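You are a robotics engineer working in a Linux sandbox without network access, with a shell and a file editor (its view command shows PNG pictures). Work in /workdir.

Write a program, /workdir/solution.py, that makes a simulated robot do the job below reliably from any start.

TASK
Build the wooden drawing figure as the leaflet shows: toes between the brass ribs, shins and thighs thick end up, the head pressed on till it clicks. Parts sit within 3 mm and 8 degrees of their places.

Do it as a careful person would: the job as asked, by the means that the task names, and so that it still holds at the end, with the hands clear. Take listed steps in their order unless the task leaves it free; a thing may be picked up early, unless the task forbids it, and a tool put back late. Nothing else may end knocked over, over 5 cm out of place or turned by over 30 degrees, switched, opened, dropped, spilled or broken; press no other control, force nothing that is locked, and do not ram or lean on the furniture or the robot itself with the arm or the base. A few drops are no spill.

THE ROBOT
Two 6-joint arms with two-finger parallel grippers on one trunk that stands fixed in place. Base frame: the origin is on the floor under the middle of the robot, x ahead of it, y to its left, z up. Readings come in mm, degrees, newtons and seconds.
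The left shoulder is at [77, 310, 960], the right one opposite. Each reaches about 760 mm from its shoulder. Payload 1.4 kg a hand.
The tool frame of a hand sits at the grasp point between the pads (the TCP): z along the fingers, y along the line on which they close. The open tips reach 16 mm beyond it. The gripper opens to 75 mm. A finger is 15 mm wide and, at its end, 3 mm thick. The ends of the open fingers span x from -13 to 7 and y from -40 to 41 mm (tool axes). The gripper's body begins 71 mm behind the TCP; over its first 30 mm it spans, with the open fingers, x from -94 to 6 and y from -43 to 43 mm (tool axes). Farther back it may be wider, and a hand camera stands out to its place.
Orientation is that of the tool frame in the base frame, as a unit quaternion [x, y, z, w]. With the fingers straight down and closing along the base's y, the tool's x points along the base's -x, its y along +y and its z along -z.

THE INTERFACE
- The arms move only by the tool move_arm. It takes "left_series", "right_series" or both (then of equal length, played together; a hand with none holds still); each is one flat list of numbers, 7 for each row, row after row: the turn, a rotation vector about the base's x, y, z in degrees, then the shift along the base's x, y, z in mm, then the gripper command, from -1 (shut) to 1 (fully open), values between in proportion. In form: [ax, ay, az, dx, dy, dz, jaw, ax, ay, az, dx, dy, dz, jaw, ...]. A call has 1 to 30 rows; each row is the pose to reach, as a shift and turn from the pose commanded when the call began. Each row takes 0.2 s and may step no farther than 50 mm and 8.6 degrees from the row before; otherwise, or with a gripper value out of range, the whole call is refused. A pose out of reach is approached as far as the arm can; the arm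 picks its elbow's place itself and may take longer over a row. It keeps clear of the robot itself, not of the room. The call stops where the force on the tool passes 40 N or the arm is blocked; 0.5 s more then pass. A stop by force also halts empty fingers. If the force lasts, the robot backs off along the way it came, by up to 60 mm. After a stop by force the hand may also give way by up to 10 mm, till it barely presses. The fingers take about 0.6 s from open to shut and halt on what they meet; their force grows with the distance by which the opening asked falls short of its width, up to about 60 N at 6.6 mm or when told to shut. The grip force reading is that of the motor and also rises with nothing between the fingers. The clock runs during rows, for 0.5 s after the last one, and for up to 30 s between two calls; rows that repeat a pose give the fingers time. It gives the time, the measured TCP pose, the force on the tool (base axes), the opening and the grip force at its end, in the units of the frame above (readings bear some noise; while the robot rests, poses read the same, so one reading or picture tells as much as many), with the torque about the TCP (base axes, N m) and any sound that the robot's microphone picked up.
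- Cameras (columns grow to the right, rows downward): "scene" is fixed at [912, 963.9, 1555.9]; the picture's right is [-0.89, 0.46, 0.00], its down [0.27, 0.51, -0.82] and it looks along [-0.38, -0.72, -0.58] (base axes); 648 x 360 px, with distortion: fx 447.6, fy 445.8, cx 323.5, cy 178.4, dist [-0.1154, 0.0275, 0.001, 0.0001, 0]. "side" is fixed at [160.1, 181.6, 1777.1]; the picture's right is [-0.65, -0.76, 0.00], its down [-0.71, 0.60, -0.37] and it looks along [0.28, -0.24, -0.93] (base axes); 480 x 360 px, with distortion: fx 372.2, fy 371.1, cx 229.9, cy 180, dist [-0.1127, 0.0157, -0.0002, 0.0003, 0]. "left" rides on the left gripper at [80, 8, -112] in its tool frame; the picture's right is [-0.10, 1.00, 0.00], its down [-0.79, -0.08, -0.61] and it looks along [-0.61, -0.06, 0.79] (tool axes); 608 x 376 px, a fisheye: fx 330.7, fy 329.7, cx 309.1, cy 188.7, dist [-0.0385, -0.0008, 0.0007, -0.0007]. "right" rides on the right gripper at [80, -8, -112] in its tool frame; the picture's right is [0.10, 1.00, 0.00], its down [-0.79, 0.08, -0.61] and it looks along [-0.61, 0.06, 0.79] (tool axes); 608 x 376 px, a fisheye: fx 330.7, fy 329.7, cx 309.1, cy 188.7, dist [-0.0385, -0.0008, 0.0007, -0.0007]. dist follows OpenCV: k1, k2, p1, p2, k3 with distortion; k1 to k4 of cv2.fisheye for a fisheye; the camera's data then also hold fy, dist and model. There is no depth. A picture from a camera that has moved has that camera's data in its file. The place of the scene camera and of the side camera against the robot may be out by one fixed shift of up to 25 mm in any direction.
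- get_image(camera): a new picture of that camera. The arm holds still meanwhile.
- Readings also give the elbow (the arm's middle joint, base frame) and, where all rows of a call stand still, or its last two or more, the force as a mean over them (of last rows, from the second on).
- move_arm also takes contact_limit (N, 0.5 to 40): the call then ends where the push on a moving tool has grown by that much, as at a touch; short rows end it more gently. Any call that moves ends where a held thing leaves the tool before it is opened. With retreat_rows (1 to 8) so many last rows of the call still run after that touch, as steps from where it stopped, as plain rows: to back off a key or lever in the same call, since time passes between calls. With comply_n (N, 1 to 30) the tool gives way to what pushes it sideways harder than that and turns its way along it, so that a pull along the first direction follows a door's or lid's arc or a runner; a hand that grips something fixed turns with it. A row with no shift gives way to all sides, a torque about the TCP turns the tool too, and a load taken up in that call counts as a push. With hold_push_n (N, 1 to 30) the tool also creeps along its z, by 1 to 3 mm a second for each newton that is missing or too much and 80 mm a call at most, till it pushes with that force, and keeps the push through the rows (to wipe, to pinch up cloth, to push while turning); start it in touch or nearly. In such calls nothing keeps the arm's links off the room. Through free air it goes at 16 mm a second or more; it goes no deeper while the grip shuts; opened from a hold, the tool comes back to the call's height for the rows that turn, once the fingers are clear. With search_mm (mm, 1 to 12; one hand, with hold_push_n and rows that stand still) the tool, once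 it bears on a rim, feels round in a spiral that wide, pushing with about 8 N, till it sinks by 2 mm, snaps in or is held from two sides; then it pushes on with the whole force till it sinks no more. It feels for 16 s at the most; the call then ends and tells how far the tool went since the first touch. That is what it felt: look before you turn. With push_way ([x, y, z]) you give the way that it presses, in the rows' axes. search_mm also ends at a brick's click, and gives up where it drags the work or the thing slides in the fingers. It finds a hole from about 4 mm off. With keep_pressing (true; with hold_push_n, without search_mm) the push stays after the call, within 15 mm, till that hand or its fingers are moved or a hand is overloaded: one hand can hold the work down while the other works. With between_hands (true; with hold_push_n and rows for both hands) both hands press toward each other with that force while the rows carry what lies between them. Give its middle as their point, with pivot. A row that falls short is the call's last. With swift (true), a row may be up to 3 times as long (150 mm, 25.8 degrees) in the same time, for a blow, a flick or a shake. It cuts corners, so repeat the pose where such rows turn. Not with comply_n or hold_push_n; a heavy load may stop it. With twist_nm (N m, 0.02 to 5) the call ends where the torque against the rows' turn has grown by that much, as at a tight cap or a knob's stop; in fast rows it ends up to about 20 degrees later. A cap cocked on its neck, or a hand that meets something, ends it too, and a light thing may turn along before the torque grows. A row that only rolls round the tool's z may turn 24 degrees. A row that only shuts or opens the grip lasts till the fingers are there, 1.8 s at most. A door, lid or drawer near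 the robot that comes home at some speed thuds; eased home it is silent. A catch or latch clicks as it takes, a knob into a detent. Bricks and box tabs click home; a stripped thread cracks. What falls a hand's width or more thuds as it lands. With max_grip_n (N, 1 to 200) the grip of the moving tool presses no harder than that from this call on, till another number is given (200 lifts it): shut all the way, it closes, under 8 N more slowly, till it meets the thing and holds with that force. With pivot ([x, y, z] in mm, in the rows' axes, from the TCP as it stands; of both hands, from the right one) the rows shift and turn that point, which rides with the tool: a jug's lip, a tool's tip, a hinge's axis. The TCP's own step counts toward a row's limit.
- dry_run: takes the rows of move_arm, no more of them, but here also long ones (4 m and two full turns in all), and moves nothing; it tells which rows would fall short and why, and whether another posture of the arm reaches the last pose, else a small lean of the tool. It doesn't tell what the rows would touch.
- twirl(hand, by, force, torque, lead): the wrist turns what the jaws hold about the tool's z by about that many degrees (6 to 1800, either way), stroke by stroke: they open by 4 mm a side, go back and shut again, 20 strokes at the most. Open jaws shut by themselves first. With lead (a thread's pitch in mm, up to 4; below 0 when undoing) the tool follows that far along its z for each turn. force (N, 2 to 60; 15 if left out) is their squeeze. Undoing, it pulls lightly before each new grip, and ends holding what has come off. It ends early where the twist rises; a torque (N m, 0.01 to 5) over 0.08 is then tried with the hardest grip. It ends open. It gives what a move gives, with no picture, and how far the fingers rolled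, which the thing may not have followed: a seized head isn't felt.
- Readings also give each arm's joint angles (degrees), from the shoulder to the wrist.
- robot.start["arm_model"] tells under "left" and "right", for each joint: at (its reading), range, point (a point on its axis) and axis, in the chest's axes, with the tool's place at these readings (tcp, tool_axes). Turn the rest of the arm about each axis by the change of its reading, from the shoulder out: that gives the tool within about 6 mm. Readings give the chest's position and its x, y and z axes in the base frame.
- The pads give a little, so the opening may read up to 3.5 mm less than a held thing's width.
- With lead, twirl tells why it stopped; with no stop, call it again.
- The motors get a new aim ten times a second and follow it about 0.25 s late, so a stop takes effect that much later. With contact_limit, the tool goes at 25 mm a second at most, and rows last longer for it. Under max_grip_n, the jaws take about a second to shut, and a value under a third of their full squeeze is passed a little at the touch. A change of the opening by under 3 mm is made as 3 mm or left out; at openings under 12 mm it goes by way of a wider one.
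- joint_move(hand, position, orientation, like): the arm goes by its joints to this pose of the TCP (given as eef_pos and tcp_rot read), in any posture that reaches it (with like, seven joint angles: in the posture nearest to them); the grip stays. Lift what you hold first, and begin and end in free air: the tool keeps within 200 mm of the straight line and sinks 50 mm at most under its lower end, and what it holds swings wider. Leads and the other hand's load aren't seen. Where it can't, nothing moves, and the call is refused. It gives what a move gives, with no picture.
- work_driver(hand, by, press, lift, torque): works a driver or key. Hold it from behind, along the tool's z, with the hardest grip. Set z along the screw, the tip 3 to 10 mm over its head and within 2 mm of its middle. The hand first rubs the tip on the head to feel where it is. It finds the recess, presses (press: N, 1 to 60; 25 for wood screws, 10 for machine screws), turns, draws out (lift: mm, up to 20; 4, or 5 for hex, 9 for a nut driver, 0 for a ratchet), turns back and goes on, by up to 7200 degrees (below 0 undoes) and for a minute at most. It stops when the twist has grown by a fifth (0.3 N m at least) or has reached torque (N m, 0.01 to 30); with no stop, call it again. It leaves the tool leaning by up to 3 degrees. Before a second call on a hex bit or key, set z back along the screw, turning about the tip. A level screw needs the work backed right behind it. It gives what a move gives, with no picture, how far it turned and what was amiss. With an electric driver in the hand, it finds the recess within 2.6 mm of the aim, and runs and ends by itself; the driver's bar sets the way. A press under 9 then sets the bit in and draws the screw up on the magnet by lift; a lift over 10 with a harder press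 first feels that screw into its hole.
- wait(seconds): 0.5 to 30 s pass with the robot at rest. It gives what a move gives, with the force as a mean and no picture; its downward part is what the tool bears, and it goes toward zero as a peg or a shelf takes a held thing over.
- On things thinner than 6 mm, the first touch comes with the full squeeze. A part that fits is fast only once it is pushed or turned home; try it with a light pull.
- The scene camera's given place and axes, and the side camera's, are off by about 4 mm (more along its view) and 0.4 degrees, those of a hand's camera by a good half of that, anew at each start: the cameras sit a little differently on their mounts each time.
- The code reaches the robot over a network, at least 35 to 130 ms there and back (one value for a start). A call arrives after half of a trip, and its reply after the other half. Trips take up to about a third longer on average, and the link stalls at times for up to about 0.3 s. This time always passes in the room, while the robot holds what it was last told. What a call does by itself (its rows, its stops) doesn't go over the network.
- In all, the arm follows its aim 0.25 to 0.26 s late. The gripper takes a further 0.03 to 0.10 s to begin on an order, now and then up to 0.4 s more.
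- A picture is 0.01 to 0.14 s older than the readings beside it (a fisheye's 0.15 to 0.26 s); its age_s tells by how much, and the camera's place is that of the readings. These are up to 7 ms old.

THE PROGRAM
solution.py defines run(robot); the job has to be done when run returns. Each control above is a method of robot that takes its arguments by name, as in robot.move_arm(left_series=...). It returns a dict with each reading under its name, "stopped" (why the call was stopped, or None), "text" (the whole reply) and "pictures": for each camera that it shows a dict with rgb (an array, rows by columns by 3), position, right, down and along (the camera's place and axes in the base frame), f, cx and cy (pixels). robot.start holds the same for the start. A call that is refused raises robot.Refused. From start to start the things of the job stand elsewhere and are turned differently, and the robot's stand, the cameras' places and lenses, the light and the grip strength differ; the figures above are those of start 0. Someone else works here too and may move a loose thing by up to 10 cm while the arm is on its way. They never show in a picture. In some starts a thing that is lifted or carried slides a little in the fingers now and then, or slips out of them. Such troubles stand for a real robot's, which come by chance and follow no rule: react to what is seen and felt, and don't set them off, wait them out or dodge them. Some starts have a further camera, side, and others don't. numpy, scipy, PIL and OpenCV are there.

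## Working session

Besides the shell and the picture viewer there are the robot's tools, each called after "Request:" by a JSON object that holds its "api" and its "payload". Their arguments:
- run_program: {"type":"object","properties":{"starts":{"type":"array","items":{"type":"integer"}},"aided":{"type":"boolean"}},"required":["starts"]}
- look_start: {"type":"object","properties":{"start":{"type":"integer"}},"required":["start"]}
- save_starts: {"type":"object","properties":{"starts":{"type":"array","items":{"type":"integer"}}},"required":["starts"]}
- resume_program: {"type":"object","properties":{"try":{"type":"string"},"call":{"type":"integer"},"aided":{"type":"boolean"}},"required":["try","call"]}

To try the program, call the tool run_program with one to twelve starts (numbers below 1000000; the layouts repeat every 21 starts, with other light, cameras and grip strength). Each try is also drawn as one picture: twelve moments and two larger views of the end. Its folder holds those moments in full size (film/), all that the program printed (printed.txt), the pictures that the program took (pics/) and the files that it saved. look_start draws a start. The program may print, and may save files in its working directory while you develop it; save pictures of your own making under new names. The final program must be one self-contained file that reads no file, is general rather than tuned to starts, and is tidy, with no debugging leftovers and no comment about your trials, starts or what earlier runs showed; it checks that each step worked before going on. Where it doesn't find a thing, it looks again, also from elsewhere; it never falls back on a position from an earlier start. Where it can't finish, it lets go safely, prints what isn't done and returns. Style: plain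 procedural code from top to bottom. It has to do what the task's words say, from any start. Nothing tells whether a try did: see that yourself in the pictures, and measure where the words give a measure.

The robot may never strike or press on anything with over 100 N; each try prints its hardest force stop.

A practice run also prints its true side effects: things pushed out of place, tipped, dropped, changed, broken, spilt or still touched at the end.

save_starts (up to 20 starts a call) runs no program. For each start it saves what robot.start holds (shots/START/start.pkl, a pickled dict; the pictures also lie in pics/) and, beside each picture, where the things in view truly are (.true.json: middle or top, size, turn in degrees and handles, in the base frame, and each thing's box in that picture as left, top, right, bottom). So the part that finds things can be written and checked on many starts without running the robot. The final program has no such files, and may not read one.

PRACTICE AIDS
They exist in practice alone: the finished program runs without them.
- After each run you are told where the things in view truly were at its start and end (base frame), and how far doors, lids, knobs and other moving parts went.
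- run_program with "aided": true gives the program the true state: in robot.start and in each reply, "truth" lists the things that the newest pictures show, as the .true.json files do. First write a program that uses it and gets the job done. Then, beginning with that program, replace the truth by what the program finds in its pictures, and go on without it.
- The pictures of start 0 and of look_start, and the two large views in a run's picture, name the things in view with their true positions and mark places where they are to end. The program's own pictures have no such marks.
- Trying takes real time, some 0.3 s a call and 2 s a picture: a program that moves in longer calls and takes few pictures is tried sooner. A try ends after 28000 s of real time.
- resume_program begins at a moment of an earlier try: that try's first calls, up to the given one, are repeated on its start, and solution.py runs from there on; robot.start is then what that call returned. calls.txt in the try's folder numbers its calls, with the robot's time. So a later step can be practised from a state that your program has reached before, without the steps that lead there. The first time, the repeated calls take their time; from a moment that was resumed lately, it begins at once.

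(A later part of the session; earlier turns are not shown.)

```bash
cd /workdir; cat src/a_geom.py src/b_arm.py
```

```text
from functools import cache
from types import SimpleNamespace

import cv2
import numpy as np
from scipy import ndimage, sparse
from scipy.spatial import ConvexHull
from scipy.spatial.transform import Rotation


# ---------------------------------------------------------------- poses (4 x 4, mm and degrees)

UP = np.array([0.0, 0.0, 1.0])


def unit(v):
    return v / (np.linalg.norm(v, axis=-1, keepdims=True) + 1e-12)


def pose(place=(0, 0, 0), turn=(0, 0, 0)):
    """A pose from a place and a rotation vector; either may be a stack."""
    place, turn = np.broadcast_arrays(np.array(place, float), np.array(turn, float))
    T = np.zeros(place.shape[:-1] + (4, 4))
    T[..., :3, :3] = Rotation.from_rotvec(turn.reshape(-1, 3), degrees=True).as_matrix().reshape(T[..., :3, :3].shape)
    T[..., :3, 3] = place
    T[..., 3, 3] = 1
    return T


def spin(axis, angle):
    return pose(turn=np.multiply.outer(np.array(angle, float), np.eye(3)["xyz".index(axis)]))


def raised(T, height):
    return pose(np.multiply.outer(np.array(height, float), UP)) @ T


def turned_about(point, turn, shift=(0, 0, 0)):
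    return pose(np.add(point, shift), turn) @ pose(np.negative(point))


def turn_of(T):
    return Rotation.from_matrix(T[..., :3, :3]).as_rotvec(degrees=True)


def heading_of(T):
    return np.degrees(np.arctan2(T[..., 1, 0], T[..., 0, 0]))


def angle(a, b):
    return np.degrees(np.arccos(np.clip((unit(a) * unit(b)).sum(-1), -1, 1)))


def inv(T):
    return np.linalg.inv(T)


def carry(T, points):
    return np.asarray(points, float) @ np.swapaxes(T[..., :3, :3], -1, -2) + (T[..., :3, 3] if np.ndim(points) == 1 else T[..., None, :3, 3])


def norm(v):
    return np.linalg.norm(v, axis=-1)


# ---------------------------------------------------------------- shapes: unions of convex pieces

def lathe(*rings, at=(0, 0, 0), sides=16):
    """Corners of a turned piece; a ring is (z, radius) or (z, radius along x, radius along y)."""
    t = np.arange(sides) * 2 * np.pi / sides
    return np.vstack([np.c_[r[1] * np.cos(t), r[-1] * np.sin(t), np.full(sides, r[0])] for r in rings]) + at


def bead(radius, height, at=(0, 0, 0)):
    return lathe(*[(z + height / 2, np.sqrt(radius ** 2 - z * z)) for z in np.linspace(-height / 2, height / 2, 7)], at=at)


def box(xs, ys, zs):
    return np.array([(x, y, z) for x in xs for y in ys for z in zs], float)


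def pin(x, half, foot, top):
    return np.vstack([box((x - half, x + half), (-half, half), (foot, top - 4)), box((x - 0.8, x + 0.8), (-0.8, 0.8), [top])])


def shape(pieces, holes=(), step=2.0, crisp=True):
    """The faces' planes, and samples along the edges with the normals of their two faces. A hole is (x, z, radius);
    crisp: whether edges show between two faces that are both in sight."""
    edges, planes, volumes = [], [], []
    for corners in pieces:
        hull = ConvexHull(corners)
        volumes.append(hull.volume)
        planes.append(hull.equations[np.unique(hull.equations.round(3) + 0.0, axis=0, return_index=True)[1]])
        for face, side in np.argwhere(hull.neighbors > np.arange(len(hull.neighbors))[:, None]):
            n1, n2 = hull.equations[[face, hull.neighbors[face, side]], :3]
            a, b = corners[np.delete(hull.simplices[face], side)]
            count = int(np.ceil(norm(b - a) / step)) if n1 @ n2 < 0.9999 else 0
            edges += [np.r_[a + (b - a) * (k + 0.5) / count, (b - a) / count, n1, n2] for k in range(count)]
    corners = np.vstack(pieces)
    middle = np.average([(piece.min(0) + piece.max(0)) / 2 for piece in pieces], 0, volumes)
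    form = SimpleNamespace(planes=np.vstack(planes), first=np.cumsum([0] + [len(p) for p in planes[:-1]]), corners=corners,
                           bounds=(corners.min(0), corners.max(0)), pieces=pieces, holes=holes, middle=middle, radius=norm(corners - middle).max())
    edges = np.array(edges)
    form.cloud = edges[np.unique(np.round(edges[:, :3] / (1.3 * step)), axis=0, return_index=True)[1], :3]
    for n1, n2 in ((slice(6, 9), slice(9, 12)), (slice(9, 12), slice(6, 9))):
        beside = edges[:, :3] + 0.1 * edges[:, n1] - 0.4 * unit(edges[:, n2] - edges[:, n1] * (edges[:, n1] * edges[:, n2]).sum(1)[:, None])
        edges = edges[distance_to(form, beside) > 0]
    sharp = list(crisp & ((edges[:, 6:9] * edges[:, 9:12]).sum(1) < 0.8))
    for x, z, radius in holes:
        ring, side = lathe((z, radius), at=(x, 0, 0), sides=12), 1 if z else -1
        edges = np.vstack([edges] + [np.r_[(a + b) / 2, b - a, side * UP, side * UP] for a, b in zip(ring, np.roll(ring, 1, 0))])
        sharp += [True] * len(ring)
    form.points, form.along, form.n1, form.n2, form.sharp = *np.split(edges, 4, axis=1), np.array(sharp)
    return form


def distance_to(form, points):
    """Signed distance of points (in the shape's frame) from the shape; a little short off its edges."""
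    height = points @ form.planes[:, :3].T + form.planes[:, 3]
    return np.maximum.reduceat(height, form.first, axis=-1).min(-1)


def hidden_by(form, points, eye, margin):
    """Which points (in the shape's frame) the shape, grown by margin, hides from the eye."""
    normals, offsets = form.planes[:, :3], form.planes[:, 3] - margin
    a = points @ normals.T + offsets
    b = eye @ normals.T + offsets - a
    t = -a / np.where(np.abs(b) < 1e-9, 1e-9, b)
    enter = np.maximum.reduceat(np.where(b < 0, t, 0), form.first, axis=1)
    leave = np.minimum.reduceat(np.where(b < 0, 1, t), form.first, axis=1)
    return (np.maximum(enter, 0) < np.minimum(leave, 1)).any(1)


# ---------------------------------------------------------------- cameras and edge fitting

def through_lens(view, points):
    x, y, z = np.moveaxis(points, -1, 0)
    r = np.sqrt(x * x + y * y) + 1e-9
    t = np.minimum(np.arctan2(r, z), 1.5)
    (k1, k2, k3, k4), (fx, fy), (cx, cy), square = list(view.dist), view.f.tolist(), view.centre.tolist(), t * t
    s = t * (1 + square * (k1 + square * (k2 + square * (k3 + square * k4)))) / r
    return np.stack([x * s * fx + cx, y * s * fy + cy], -1)


def project(view, points):
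    return through_lens(view, (points - view.T[:3, 3]) @ view.T[:3, :3])


def bearings(view, pixels):
    m = (pixels - view.centre) / view.f
    r = norm(m) + 1e-9
    t, k = r, view.dist
    for _ in range(8):
        t = r / (1 + t ** 2 * (k[0] + t ** 2 * (k[1] + t ** 2 * (k[2] + t ** 2 * k[3]))))
    return np.concatenate([m * (np.sin(t) / r)[..., None], np.cos(t)[..., None]], -1)


def sample(image, pixels):
    count = pixels.size // 2
    padded = np.zeros((count // 512 + 1, 512, 2), np.float32)
    padded.reshape(-1, 2)[:count] = pixels.reshape(-1, 2)
    values = cv2.remap(image, padded, None, cv2.INTER_LINEAR)
    return values.reshape(padded.size // 2, -1)[:count].reshape(pixels.shape[:-1] + image.shape[2:])


def tones(rgb):
    """Log brightness and two log colour ratios, so that exposure and colour cast only add a constant."""
    logs = np.log(cv2.GaussianBlur(rgb.astype(np.float32), (0, 0), 0.7) + 25)
    return cv2.transform(logs, np.array([[0.33, 0.34, 0.33], [1.3, -1.3, 0], [0.65, 0.65, -1.3]]))


def edges_seen(form, eye):
    ray = eye - form.points
    f1, f2 = (ray * form.n1).sum(1), (ray * form.n2).sum(1)
    chosen = np.flatnonzero((f1 * f2 < 0) | form.sharp & (np.minimum(f1, f2) > 0.15 * norm(eye - form.middle)))
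    return chosen[~hidden_by(form, form.points[chosen], eye, -0.25)] if len(form.first) > 1 else chosen


def in_sight(points, eyes, blockers):
    """Which points are seen from their eyes. A blocker is a shape, its pose and a margin."""
    eyes, shown = np.broadcast_to(eyes, points.shape), np.ones(len(points), bool)
    middles, way = np.array([carry(T, form.middle) for form, T, _ in blockers]).reshape(-1, 1, 3), eyes - points
    misses = norm(points + way * np.clip(((middles - points) * way).sum(-1) / (way * way).sum(1), 0, 1)[..., None] - middles)
    for (form, T, margin), miss in zip(blockers, misses):
        near = shown & (miss < form.radius + margin)
        if near.any():
            shown[near] = ~hidden_by(form, carry(inv(T), points[near]), carry(inv(T), eyes[near]), margin)
    return shown


def outline(form, T, view, blockers=()):
    """The edge samples that a view shows: points, pixels, normals in the picture and lengths in pixels."""
    chosen = edges_seen(form, carry(inv(T), view.T[:3, 3]))
    points = carry(T, form.points[chosen])
    pixels = project(view, points)
    along = project(view, points + form.along[chosen] @ T[:3, :3].T) - pixels
    shown = (norm(along) > 0.3) & (pixels > 4).all(1) & (pixels < np.array(view.tones.shape[1::-1]) - 5).all(1)
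    shown[shown] = in_sight(points[shown], view.T[:3, 3], blockers)
    return points[shown], pixels[shown], unit(along[shown, ::-1] * (1, -1)), norm(along)[shown]


def edge_profiles(view, pixels, normals, reach):
    """Edge strength along each normal, at half-pixel steps."""
    steps = np.arange(-2 * reach - 1, 2 * reach + 2) / 2
    line = pixels[:, None] + steps[:, None] * normals[:, None]
    sideways = normals[:, None, ::-1] * (1, -1)
    colours = sum(sample(view.tones, line + k * sideways) for k in (-1, 0, 1)) / 3
    return steps[1:-1], norm(colours[:, 2:] - colours[:, :-2])


def nearest_edges(view, pixels, normals, spread):
    """Offset along the normal, and weight, of the likeliest edge near each sample."""
    steps, strength = edge_profiles(view, pixels, normals, int(2 * spread + 1.5))
    before, here, after = strength[:, :-2], strength[:, 1:-1], strength[:, 2:]
    offsets = steps[1:-1] + 0.25 * np.clip((after - before) / np.maximum(2 * here - before - after, 1e-6), -1, 1)
    weights = ((here >= before) & (here > after)) * here ** 2 / (here ** 2 + 0.06 ** 2) * np.exp(-0.5 * (offsets / spread) ** 2)
    best = (np.arange(len(pixels)), weights.argmax(1))
    return offsets[best], weights[best]


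def edge_field(shades):
    """Edges as complex numbers of twice their normal's angle, near 1 in size where they are clear."""
    slope = cv2.Sobel(shades, -1, 1, 0, scale=0.125) + 1j * cv2.Sobel(shades, -1, 0, 1, scale=0.125)
    power = cv2.dilate((np.abs(slope) ** 2).sum(2), np.ones((5, 5)))
    field = (slope ** 2).sum(2) / (power + 0.025 ** 2)
    return np.dstack([field.real, field.imag]).astype(np.float32)


def edge_match(field, pixels, normals):
    nx, ny = np.moveaxis(normals, -1, 0)
    values = sample(field, pixels)
    return values[..., 0] * (nx * nx - ny * ny) + values[..., 1] * 2 * nx * ny


def pixel_rates(view, points, normals):
    """Pixels along each normal for a millimetre of shift along x, y and z."""
    return ((project(view, points + 0.01 * np.eye(3)[:, None]) - project(view, points)) * normals).sum(-1).T / 0.01


def blurred(image, sigma):
    return cv2.GaussianBlur(image, (0, 0), sigma)


def lattice(*axes):
    return np.stack(np.meshgrid(*axes, indexing="ij"), -1).reshape(-1, len(axes))


# ---------------------------------------------------------------- the arms: kinematics and servo

CHAIN = [((0, 0, 0), "z"), ((20, 0, 0), "y"), ((0, 0, 264), "y"), ((-60, 0, 245), "y"), ((0, 0, 73.9), "x"), ((0, 0, 0), "z")]
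TOOL = np.array([44, 0, 166.0])
LIMITS = np.array([(-148, -45, 2, -88, -88, -118), (148, 118, 175, 88, 88, 118)])
FRICTION = np.array([0.17, 0.38, 0.58, 0.78, 0.45, 0.35])  # degrees by which a joint trails its aim
DRAG, SAG = np.array([0, 0.055, 0, 0, 0, 0]), np.array([0, -0.02, 0, 0, 0, 0])  # what each N m of load adds to that: either way, and one way
PLAY = np.array([0.12, 0, 0, 0, 0.08, 0.04])  # degrees of backlash that the motors don't read
NEAR_ENOUGH = np.array([0.07, 0.05, 0.08, 0.1, 0.2, 0.5])  # degrees of error for which a joint isn't moved
FLEX = np.array([0, 0.04, 0.03, 0.39, 0.75, 0])  # degrees for each N m of load that the motors don't read
GIVE = np.degrees(1 / np.array([80, 80, 80, 10, 10, 10]))  # degrees for each N m by which the motors give way


def links(arm, q):
    """The frame after each joint, then the tool's."""
    frames = [arm.base]
    for k, (offset, axis) in enumerate(CHAIN):
        frames.append(frames[-1] @ pose(offset) @ spin(axis, q[..., k]))
    return frames[1:] + [frames[-1] @ pose(TOOL)]


def tool(arm, q):
    return links(arm, q)[-1]


def joints_for(arm, T):
    """Joint angles for tool poses; NaN beyond the arm's length."""
    T = inv(arm.base) @ T
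    x, y, z = np.moveaxis(carry(T, -TOOL), -1, 0)
    heading = np.degrees(np.arctan2(y, x))
    R = spin("z", -heading) @ T
    pitch = np.arctan2(-R[..., 0, 2], -R[..., 2, 2]) + np.pi
    out, up = np.hypot(x, y) - CHAIN[1][0][0] - CHAIN[4][0][2] * np.sin(pitch), z - CHAIN[4][0][2] * np.cos(pitch)
    upper, fore, crank = CHAIN[2][0][2], norm(CHAIN[3][0]), np.arctan2(-CHAIN[3][0][0], CHAIN[3][0][2])
    cosine = (out ** 2 + up ** 2 - upper ** 2 - fore ** 2) / (2 * upper * fore)
    elbow = np.arccos(np.where(np.abs(cosine) < 1, cosine, np.nan))
    shoulder = np.arctan2(out, up) - np.arctan2(fore * np.sin(elbow), upper + fore * np.cos(elbow))
    rest = [shoulder, elbow + crank, pitch - shoulder - elbow - crank, -np.arcsin(np.clip(R[..., 1, 2], -1, 1)), np.arctan2(R[..., 1, 0], R[..., 1, 1])]
    return np.stack([heading, *np.degrees(rest)], -1)


def levers(frames, point):
    """For each joint: how a degree of it moves the point (mm) and turns the tool (degrees)."""
    axes = np.stack([F[..., :3, "xyz".index(axis)] for F, (_, axis) in zip(frames, CHAIN)], -2)
    origins = np.stack([F[..., :3, 3] for F in frames[:6]], -2)
    return np.concatenate([np.cross(axes, point[..., None, :] - origins) * np.pi / 180, axes], -1)


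def loads(arm, q):
    """The torque of the arm's own weight on each joint, in N m."""
    frames = links(arm, q)
    masses = [(1, (0, 0, 132), 1.2), (2, (-30, 0, 122), 1.0), (3, (0, 0, 40), 0.85), (5, (0, 0, 66), 0.9)]
    return sum(-0.562 * kg * levers(frames, carry(frames[k], at))[..., 2] * (np.arange(6) <= k) for k, at, kg in masses)


def bend(arm, q):
    """True joint angles less those read, at the angles read."""
    return arm.offsets + arm.flex * loads(arm, q)


def as_read(arm, q):
    return q - bend(arm, q - bend(arm, q))


def joints_now(arm):
    return arm.read + bend(arm, arm.read) - PLAY * arm.way


def hand_pose(arm):
    return tool(arm, joints_now(arm))


def freedom(arm, q):
    """Degrees left to the nearest joint limit or to a nearly straight elbow; negative out of reach."""
    aim = q - arm.offsets
    room = np.minimum(aim - LIMITS[0], LIMITS[1] - aim).min(-1)
    return np.nan_to_num(np.minimum(room, (aim[..., 2] - 22) / 2), nan=-99)


def take_readings(arm, reply):
    T = pose(reply[arm.name + "_eef_pos"], Rotation.from_quat(reply[arm.name + "_tcp_rot"]).as_rotvec(degrees=True))
    arm.read, arm.width, arm.reply = joints_for(arm.nominal, T), reply[arm.name + "_width"], reply


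def camera_mount(side):
    T = np.eye(4)
    T[:3, :3] = Rotation.from_matrix([[-0.0974 * side, -0.7871, -0.6091], [0.9952, -0.077 * side, -0.0596 * side], [0, -0.612, 0.7908]]).as_matrix()
    T[:3, 3] = 79.6, 7.6 * side, -112
    return T


def new_arm(robot, name):
    side = 1 if name == "left" else -1
    chest = pose(robot.start["chest position"], Rotation.from_matrix(np.transpose(robot.start["chest axes"])).as_rotvec(degrees=True))
    arm = SimpleNamespace(robot=robot, name=name, side=side, base=chest @ pose((*robot.start["arm_model"][name]["point"][0][:2], 0)),
                          offsets=np.zeros(6), flex=FLEX, way=np.zeros(6), surplus=np.zeros(6), friction=np.array([FRICTION, FRICTION]),
                          opening=75.0, held=None, gripped=0.0, way_out=None, astray=False, mount=camera_mount(side))
    arm.nominal = SimpleNamespace(base=arm.base)
    take_readings(arm, robot.start)
    arm.aim = arm.read
    return arm


def in_steps(arm, path, pace, turn=6):
    """The joint path, divided so that no step moves the tool farther than pace or turns it by more than turn."""
    steps = [path[0]]
    for a, b in zip(path, path[1:]):
        poses = tool(arm, np.linspace(a, b, 9))
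        size = np.maximum(norm(np.diff(poses[:, :3, 3], axis=0)) / pace, norm(turn_of(poses[1:] @ inv(poses[:-1]))) / turn).max()
        steps += list(np.linspace(a, b, int(8 * size) + 2)[1:])
    return np.array(steps)


def send(arm, aims, **options):
    """Plays joint aims as rows. Tells whether all were played."""
    aims = in_steps(arm.nominal, [arm.aim, *aims], 46, 8)[1:]
    for first in range(0, len(aims), 30):
        start, poses = tool(arm.nominal, arm.aim), tool(arm.nominal, aims[first:first + 30])
        rows = np.c_[turn_of(poses @ inv(start)), poses[:, :3, 3] - start[:3, 3], np.full(len(poses), arm.opening / 37.5 - 1)]
        take_readings(arm, arm.robot.move_arm(**{arm.name + "_series": rows.ravel().tolist()}, **options))
        if arm.reply["stopped"] or "short by" in arm.reply["text"]:
            arm.aim, arm.astray = arm.read, True
            return False
        arm.aim = aims[first:first + 30][-1]
    return True


def regain_aim(arm):
    """After a stop the commanded pose is only roughly known: commands a known one."""
    arm.aim, T = arm.read, tool(arm.nominal, arm.read)
    take_readings(arm, arm.robot.joint_move(hand=arm.name, position=T[:3, 3].tolist(), orientation=Rotation.from_matrix(T[:3, :3]).as_quat().tolist(),
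                                            like=arm.reply[arm.name + "_joint angles"]))
    arm.astray = False


def trail(arm, way, load):
    return way * (np.where(way > 0, *arm.friction) + DRAG * np.abs(load)) + SAG * load


def follow(arm, path, pace=32, free=True):
    """Moves through true joint angles, leading each joint by its friction; slow moves in free air learn what that is. Tells whether the arm got there."""
    path, aims, before = in_steps(arm, [joints_now(arm), *path], pace), [], arm.read
    resting = np.ptp(path, axis=0) < NEAR_ENOUGH
    for change, wanted, load in zip(np.diff(path, axis=0) * ~resting, as_read(arm, path[1:]), loads(arm, path[1:])):
        way = np.where(np.abs(change) > 0.015, np.sign(change), arm.way)
        arm.way, arm.surplus = way, arm.surplus * (way == arm.way) * np.exp(-np.abs(change) / 6)
        lead = trail(arm, way, load) + arm.surplus
        aims += [wanted + PLAY * way + lead] if aims else [before + 0.7 * lead, wanted + PLAY * way + lead]
    done = send(arm, np.where(resting, arm.aim, aims + aims[-1:] * 2))
    surplus = np.clip(arm.aim - arm.read - trail(arm, way, load), -0.5, 0.5) * (done and free and pace <= 10)
    lesson = 0.15 * surplus * (way * (arm.read - before) > 0.15)
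    arm.friction, arm.surplus = arm.friction + way * lesson * [way > 0, way < 0], surplus - lesson
    return done


def bear_down(arm, rest, point, forces):
    """Pushes straight down at a point with these forces in turn, from the joint aims with which the hand rests there."""
    torques = -np.outer(forces, np.degrees(levers(links(arm, joints_now(arm)), point)[:, 2]) / 1000)
    return send(arm, rest + torques * (GIVE + FLEX))
```

```bash
cd /workdir; cat src/c_survey.py src/d_parts.py
```

```text
# ---------------------------------------------------------------- the hand's shape, pictures and self-calibration

def finger(side):
    stations = [box(xs, (0, side * thick), [z]) for z, xs, thick in [(16, (-4.5, 6), 2.3), (0, (-18, 6.3), 5.3), (-25, (-37, 6), 13), (-60, (-89, 8.5), 26)]]
    return shape([np.vstack(stations[:3]), np.vstack(stations[2:])], step=3, crisp=False)


FINGERS = {side: finger(side) for side in (-1, 1)}
PALM = shape([box((-100, 9), (-48, 48), (-90, -58)), lathe((-190, 32), (-90, 32), at=(-44, 0, 0), sides=8)], step=6)
CAMERA = shape([box((-12, 12), (-12, 12), (-23, 1)), np.vstack([box((-6, 6), [0], (-18, -4)), box((-14, 14), [70], (36, 50))])], step=5)  # in its own frame
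FINGER_RIM = np.array([(-34.9, 0, -28.7), (-22.7, 0, -8.7), (-11.4, 0, 7.3), (-3.7, 0, 14.8), (4.7, 0.3, 16),
                       (5.7, 2.6, 17), (5.7, 5.3, 3.3), (5.7, 7.2, -8.7), (5.7, 13.5, -24.7)])


def hand_solids(T, opening):
    across = np.multiply.outer(opening, (0, 0.5, 0))
    return [(FINGERS[side], T @ pose(side * across)) for side in (-1, 1)] + [(PALM, T @ pose(0 * across))]


def photograph(arm):
    take_readings(arm, arm.robot.wait(seconds=0.5))
    picture = arm.robot.get_image(camera=arm.name)["pictures"][arm.name]
    T = tool(arm.nominal, arm.read)
    T[:3, :3] = Rotation.from_matrix(np.transpose([picture[k] for k in ("right", "down", "along")])).as_matrix() @ camera_mount(arm.side)[:3, :3].T
    shades = tones(picture["rgb"])
    view = SimpleNamespace(arm=arm, read=joints_for(arm.nominal, T), slack=-PLAY * arm.way, width=arm.width, rgb=picture["rgb"], tones=shades, edges=edge_field(shades),
                           fields={}, known=[], other_hand=[], f=np.array([picture["f"], picture["fy"]]), centre=np.array([picture["cx"], picture["cy"]]), dist=picture["dist"])
    place_view(view)
    view.free = open_pixels(view)
    return view


def place_view(view, jitter=0):
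    view.joints = view.read + bend(view.arm, view.read) + view.slack + jitter
    view.hand = tool(view.arm, view.joints)
    view.T = view.hand @ view.arm.mount


def open_pixels(view):
    """The mask of the pixels that the camera's own hand leaves free."""
    height, width = view.rgb.shape[:2]
    pixels = np.stack(np.meshgrid(np.arange(1.5, width, 4), np.arange(1.5, height, 4)), -1)
    far = carry(view.arm.mount, 400 * bearings(view, pixels).reshape(-1, 3))
    hidden = (norm(pixels - view.centre) > 325).ravel()
    for form, T in hand_solids(np.eye(4), view.width):
        hidden |= hidden_by(form, carry(inv(T), far), carry(inv(T), view.arm.mount[:3, 3]), 3)
    return cv2.resize(np.uint8(~hidden).reshape(pixels.shape[:2]), (width, height), interpolation=cv2.INTER_NEAREST)


def find_mount(arm, views):
    """Shifts the camera on the hand till the fingers' outline lies where its pictures show it."""
    lens = SimpleNamespace(T=arm.mount, f=views[0].f, centre=views[0].centre, dist=views[0].dist)
    rim = np.vstack([np.linspace(a, b, 7)[1:-1] for a, b in zip(FINGER_RIM, FINGER_RIM[1:])]) + (0, views[0].width / 2, 0)
    rim, along = [np.vstack([v, v * (1, -1, 1)]) for v in (rim, np.repeat(unit(np.diff(FINGER_RIM, axis=0)), 5, 0))]
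    normals = unit((project(lens, rim + along) - project(lens, rim))[:, ::-1] * (1, -1))
    shifts = lattice(*[np.arange(-12, 12.1, 0.75)] * 3)
    field = blurred(np.mean([view.edges for view in views], 0), 1.5)
    shift = shifts[np.argmax([edge_match(field, project(lens, rim + some), normals).sum(1) for some in np.split(shifts[:, None], 33)])]
    for spread in (2, 1.5, 1, 1):
        offsets, weights = np.median([nearest_edges(view, project(lens, rim + shift), normals, spread) for view in views], 0)
        rates = pixel_rates(lens, rim + shift, normals)
        shift = shift + np.linalg.solve(rates.T * weights @ rates, rates.T * weights @ offsets)
    arm.mount = pose(-shift) @ arm.mount


def matches(a, b):
    likeness = a.marks @ b.marks.T
    i, j = np.arange(len(likeness)), likeness.argmax(1)
    second, best = np.sqrt(2.00001 - 2 * np.partition(likeness, -2, axis=1)[:, -2:]).T
    across = unit(np.cross(b.T[:3, 3] - a.T[:3, 3], a.rays @ a.T[:3, :3].T))
    good = (likeness.argmax(0)[j] == i) & (best < 0.8 * second) & (np.abs((across * (b.rays[j] @ b.T[:3, :3].T)).sum(1)) < 0.2)
    i, j = i[good], j[good]
    agreed = cv2.findEssentialMat(a.rays[i, :2] / a.rays[i, 2:], b.rays[j, :2] / b.rays[j, 2:], np.eye(3), cv2.RANSAC, 0.99, 0.004)[1] if len(i) > 15 else None
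    return np.c_[i, j][agreed.ravel() > 0] if agreed is not None and agreed.sum() >= 15 else np.zeros((0, 2), int)


def landmarks(views):
    """Features seen in three views or more. For each sighting: the view, the landmark and the ray."""
    for view in views:
        spots, marks = cv2.SIFT_create(contrastThreshold=0.015).detectAndCompute(cv2.cvtColor(view.rgb, cv2.COLOR_RGB2GRAY), view.free)
        view.marks, view.rays = np.sqrt(marks / marks.sum(1, keepdims=True)), bearings(view, np.array([spot.pt for spot in spots]) - 0.25)
    first = np.cumsum([0] + [len(view.rays) for view in views])
    pairs = np.vstack([matches(a, b) + first[[m, n]] for m, a in enumerate(views) for n, b in enumerate(views[:m]) if a.T[:3, 2] @ b.T[:3, 2] > 0.5])
    track = sparse.csgraph.connected_components(sparse.coo_matrix((np.ones(len(pairs)), pairs.T), shape=(first[-1],) * 2), directed=False)[1]
    seen_in = np.repeat(np.arange(len(views)), np.diff(first))
    count = np.bincount(track)
    good = ((count >= 3) & (count == np.bincount(np.unique(np.c_[track, seen_in], axis=0)[:, 0])))[track]
    return seen_in[good], np.unique(track[good], return_inverse=True)[1], np.vstack([view.rays for view in views])[good]


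def blocks(values, columns):
    return sparse.bsr_matrix((values, columns, np.arange(len(values) + 1))).tocsr()


def summed(values, groups):
    total = np.zeros((groups.max() + 1,) + values.shape[1:])
    np.add.at(total, groups, values)
    return total


def calibrate(arms, views):
    """Bundle adjustment of the joints' offsets and flex, the cameras' aim and the shoulders' places. Gives the error left, in pixels."""
    for arm in arms:
        find_mount(arm, [view for view in views if view.arm is arm])
    for view in views:
        view.free = open_pixels(view)
    seen_in, mark, rays = landmarks(views)
    fixings = [(arm.base, arm.mount) for arm in arms]
    spread = np.r_[np.tile(np.r_[1, 1, 3, 3, 3, 3, 0.3 * FLEX + 1e-4, 0.25, 0.25, 0.25, 8, 8, 8], 2), np.full(6 * len(views), 0.05)]
    x, places = np.zeros(len(spread)), None
    for turn in range(20):
        for arm, (base, mount), own in zip(arms, fixings, x[:36].reshape(2, 18)):
            arm.offsets, arm.flex, arm.mount, arm.base = own[:6], FLEX + own[6:12], pose(turn=own[12:15]) @ mount, pose(own[15:]) @ base
        rates = np.zeros((len(views), 6, len(x)))
        for k, view in enumerate(views):
            place_view(view, x[36 + 6 * k:42 + 6 * k])
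            twists, axes = levers(links(view.arm, view.joints), view.T[:3, 3]), view.hand[:3, :3].T
            swings = np.c_[np.cross(axes, view.T[:3, 3] - view.hand[:3, 3]) * np.pi / 180, axes]
            own = 18 * (view.arm is arms[1])
            rates[k, :, own:own + 18] = np.vstack([twists, twists * loads(view.arm, view.read)[:, None], swings, np.eye(3, 6)]).T
            rates[k, :, 36 + 6 * k:42 + 6 * k] = twists.T
        rates = rates.reshape(-1, len(x))
        cameras = np.array([view.T for view in views])[seen_in]
        eyes, seen = cameras[:, :3, 3], (cameras[:, :3, :3] @ rays[..., None])[..., 0]
        if places is None:
            across = 1.0001 * np.eye(3) - seen[:, :, None] * seen[:, None]
            places = np.linalg.solve(summed(across, mark), summed(across @ (eyes + 1000 * seen)[..., None], mark))[..., 0]
        way, far = unit(places[mark] - eyes), norm(places[mark] - eyes)
        errors = norm(way - seen) * views[0].f[0]
        weights = 800 / np.hypot(1, errors / max(0.7, 25 * 0.65 ** turn))
        by_place = (np.eye(3) - way[:, :, None] * way[:, None]) * (weights / far)[:, None, None]
        by_camera = np.concatenate([-by_place, np.cross(np.eye(3), seen[:, None]) * np.radians(weights)[:, None, None]], 2)
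        A, B, misfit = blocks(by_place, mark), blocks(by_camera, seen_in), ((way - seen) * weights[:, None]).ravel()
        slack = blocks(np.linalg.inv(summed(by_place @ by_place + np.eye(3) * 10 / far[:, None, None] ** 2, mark)), np.arange(len(places)))
        B.resize(A.shape[0], len(rates))
        shared = B.T @ A @ slack
        normal = rates.T @ (B.T @ B - shared @ (A.T @ B)).toarray() @ rates + np.diag(spread ** -2)
        change = -np.linalg.solve(normal, rates.T @ (B.T @ misfit - shared @ (A.T @ misfit)) + x / spread ** 2)
        x = x + change
        places = places - (slack @ (A.T @ (misfit + B @ (rates @ change)))).reshape(-1, 3)
    return np.median(errors)


HOME = np.array([50, 0, 100, 70, 0, 0.0])
SURVEY = np.array([(34, 6, 104, 54, 34, 61), (-5, 9, 98, 52, 13, 12), (-21, 13, 101, 37, 42, 52), (-33, 9, 109, 14, 8, 9),
                   (-32, -34, 130, 63, -2, -23), (-26, -16, 121, 64, 1, -24), (-25, 11, 102, 66, -24, 101), (-35, 44, 40, 74, 11, 49),
                   (-24, 48, 37, 79, -1, 7), (-17, 43, 39, 82, 10, 50), (19, 44, 40, 83, -2, 66), (26, 36, 53, 76, 6, 101),
                   (63, 9, 97, 79, 34, 83), (60, 8, 96, 78, 16, 62)])


def for_side(arm, q):
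    """A posture of the left arm, mirrored for the right one."""
    return q * np.array([arm.side, 1, 1, 1, arm.side, arm.side])


def survey(arms):
    """Pictures of the whole table from well above it, with both hands."""
    views = []
    for arm in arms:
        follow(arm, [for_side(arm, HOME)])
    for arm in arms:
        for q in SURVEY:
            follow(arm, [for_side(arm, q)])
            views.append(photograph(arm))
        follow(arm, [for_side(arm, HOME)])
    return views


# ---------------------------------------------------------------- the kit's shapes; origins at the bottom of the bore, z along it

def bores(*heights, radius=2.8, xs=(0,)):
    return [(x, z, radius) for z in heights for x in xs]


def limb(*rings):
    """A round piece whose rings (z, x of the middle, radii) need not share an axis."""
    return np.vstack([lathe((z, *radii), at=(x, 0, 0), sides=12) for z, x, *radii in rings])


FORMS = {
    "foot": shape([lathe((0, 9), (11.8, 8.5), (15.5, 7.1)),
                   np.vstack([box((-8, 8), [-4], (0, 12.8)), box((-8.8, 8.8), [-27], (0, 8.8)), box((-4.9, 4.9), [-36.3], (0, 5.3))])], bores(0, 15.5)),
    "shin": shape([lathe((0, 5.8), (15, 7.5), (30.6, 8.7), (41, 8.0))], bores(0, 41)),
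    "ball": shape([bead(9, 12.8)], bores(0, 12.8), step=1.5),
    "thigh": shape([lathe((0, 7.8), (20, 11.1), (39, 13.2), (54, 11.7))], bores(0, 54)),
    "pelvis": shape([lathe((0, 28.5, 13), (6.7, 31.3, 14.8), (17.7, 29.2, 13.2), (27.6, 21.3, 9.1), sides=24), pin(0, 2.4, 27, 102)], bores(0, xs=(-18, 18))),
    "waist": shape([bead(13, 16)], bores(0, 16, radius=3.8)),
    "chest": shape([lathe((0, 17.2, 10.6), (16.8, 25.8, 14.8), (29, 28, 16.2), (40.7, 26.8, 15.4), (48.2, 15.3, 8.6), sides=24), lathe((48, 6.1), (58, 6.1)),
                    box((-45.2, 45.2), (-6.4, 6.4), (25.1, 29.7)), pin(-41, 2.4, 29, 46.8), pin(41, 2.4, 29, 46.8)], bores(0, 58, radius=3.6)),
    "arm": shape([bead(10.8, 14.7), limb((10.5, 14.8, 4.9), (4.6, 14.9, 8.4), (-8.5, 17.6, 8.1), (-45, 25.2, 5.8)), bead(6, 10, at=(25.4, 0, -55)),
                  limb((-54, 25.4, 5.5), (-60, 25.5, 6.6), (-82.3, 26.5, 3.8)), limb((-82, 26.5, 3), (-95, 26.6, 3.2, 7), (-103, 26.3, 1.2, 3.1))], bores(14.7, radius=3.6)),
    "head": shape([lathe((0, 7.2), (5, 10.4), (12, 12.5), (20, 13.4), (27, 12.2), (32, 10.2), (36, 4))], bores(0, radius=3.8)),
    "stand": shape([lathe((0, 64.8), (14.7, 64.8), (17.5, 62.3), sides=48)] + [lathe((17, 1.6), (172, 1.6), (175, 0.4), at=(x, 0, 0), sides=6) for x in (-18, 18)]
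                   + [box((x - 1, x + 1), (-29, -16), (17, 20)) for x in (-28.8, -6.6, 6.6, 28.8)], step=3),
    "holder": shape([box((-7.7, 7.7), (-7.7, 7.7), (0, 109)), box((-24, 24), (-7.2, 7.2), (108.4, 117))], step=3),
    "mat": shape([box((-125, 125), (-110, 110), (0, 9))], step=6),
    "leaflet": shape([box((-92, 92), (-210, 210), (0, 3)), np.vstack([box((-92, -89), (-210, 210), [0]), box((47, 50), (-210, 210), [262])])]
                     + [np.vstack([box((-89, 81), (y - 1.5, y + 1.5), [2]), box([14], (y - 1.5, y + 1.5), [197])]) for y in (-125, 125)], step=8),
}
ON_RACK = [spin("z", yaw) @ pose((20, 0, 117)) @ spin("y", 4) for yaw in (0, 180)]
RACKS = ("holder", "half rack", "rack")  # with no, one and two arms on it
FORMS |= {RACKS[n]: shape(FORMS["holder"].pieces + [carry(T, piece) for T in ON_RACK[:n] for piece in FORMS["arm"].pieces], step=3) for n in (1, 2)}
FORMS["ribs"] = shape(FORMS["stand"].pieces[3:])
ROUND = ("shin", "ball", "thigh", "waist", "head")
UPRIGHT, OVER = (0, 0, 0), (180, 0, 0)
RESTS = {"foot": [UPRIGHT, (0, 90, 0), (0, -90, 0), (30, 0, 0), (-30, 0, 0)], "shin": [UPRIGHT, (86, 0, 0), OVER], "ball": [UPRIGHT, (90, 0, 0)],
         "thigh": [UPRIGHT, (83, 0, 0), OVER], "pelvis": [UPRIGHT, (97, 0, 0)], "waist": [UPRIGHT, (45, 0, 0), (90, 0, 0)], "chest": [UPRIGHT, (88, 0, 0)],
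         "arm": [(90, 0, 0), (-90, 0, 0)], "head": [UPRIGHT, (86, 0, 0)], **{kind: [UPRIGHT] for kind in RACKS}}


def seats(kind, base, height, top, *places):
    """A step of the leaflet: the part, what it goes on, its poses there, and how far the rod or pin stands above them."""
    return [SimpleNamespace(kind=kind, base=base, T=raised(T, height), lift=top - height) for T in places or [np.eye(4)]]


RODS, SHOULDERS = pose([(-18, 0, 0), (18, 0, 0)]), spin("z", [0, 180]) @ pose((41, 0, 0))
STEPS = [seats("foot", "stand", 17.5, 175, *RODS), seats("shin", "stand", 33, 175, *RODS), seats("ball", "stand", 74, 175, *RODS),
         seats("thigh", "stand", 86.8, 175, *RODS), seats("ball", "stand", 140.8, 175, *RODS), seats("pelvis", "stand", 153.6, 175),
         seats("waist", "pelvis", 27.6, 102), seats("chest", "pelvis", 43.6, 102), seats("arm", "chest", 29.7, 46.8, *SHOULDERS),
         seats("head", "chest", 58, 58)]
HOVER, RISE, SLACK = 14, 40, 12  # mm: above a rod's tip, above a hold, and between the open fingers and a part
KIT = [seat.kind for step in STEPS for seat in step]
BASES = ("pelvis", "chest")


def thing(kind, T):
    return SimpleNamespace(kind=kind, form=FORMS[kind], T=T, margin=0.3, views=None, seat=None, lay=None, rise=RISE, moves=0)


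def middle(item):
    return carry(item.T, item.form.middle)


def on_pin(item):
    return item.seat is not None or item.kind == "arm" and item.T[2, 2] > 0.9


def levelled(T, point):
    """The pose, turned about a point till its z is up."""
    return turned_about(point, unit(np.cross(T[:3, 2], UP)) * angle(T[:3, 2], UP)) @ T


def straightened(item, hand):
    """The hand's pose once the part in it stands straight on its pin."""
    return levelled(item.T, carry(item.T, 7 * UP)) @ inv(item.T) @ hand


def base_of(world, seat):
    return next(item for item in [world.stand] + world.built if item.kind == seat.base)


def seat_pose(world, seat):
    """The pose of a part in its seat, straight below the tip of what it goes on."""
    tip = base_of(world, seat).T @ raised(seat.T, seat.lift)
    return raised(levelled(tip, tip[:3, 3]), -seat.lift)


def open_seats(world):
    """The empty seats of the first step that isn't done."""
    empty = [[seat for seat in step if all(item.seat is not seat for item in world.built)] for step in STEPS]
    return next(filter(None, empty), [])


def in_hands(world):
    return [arm.held for arm in world.arms if arm.held]


def without_item(items, item):
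    return [other for other in items if other is not item]
```

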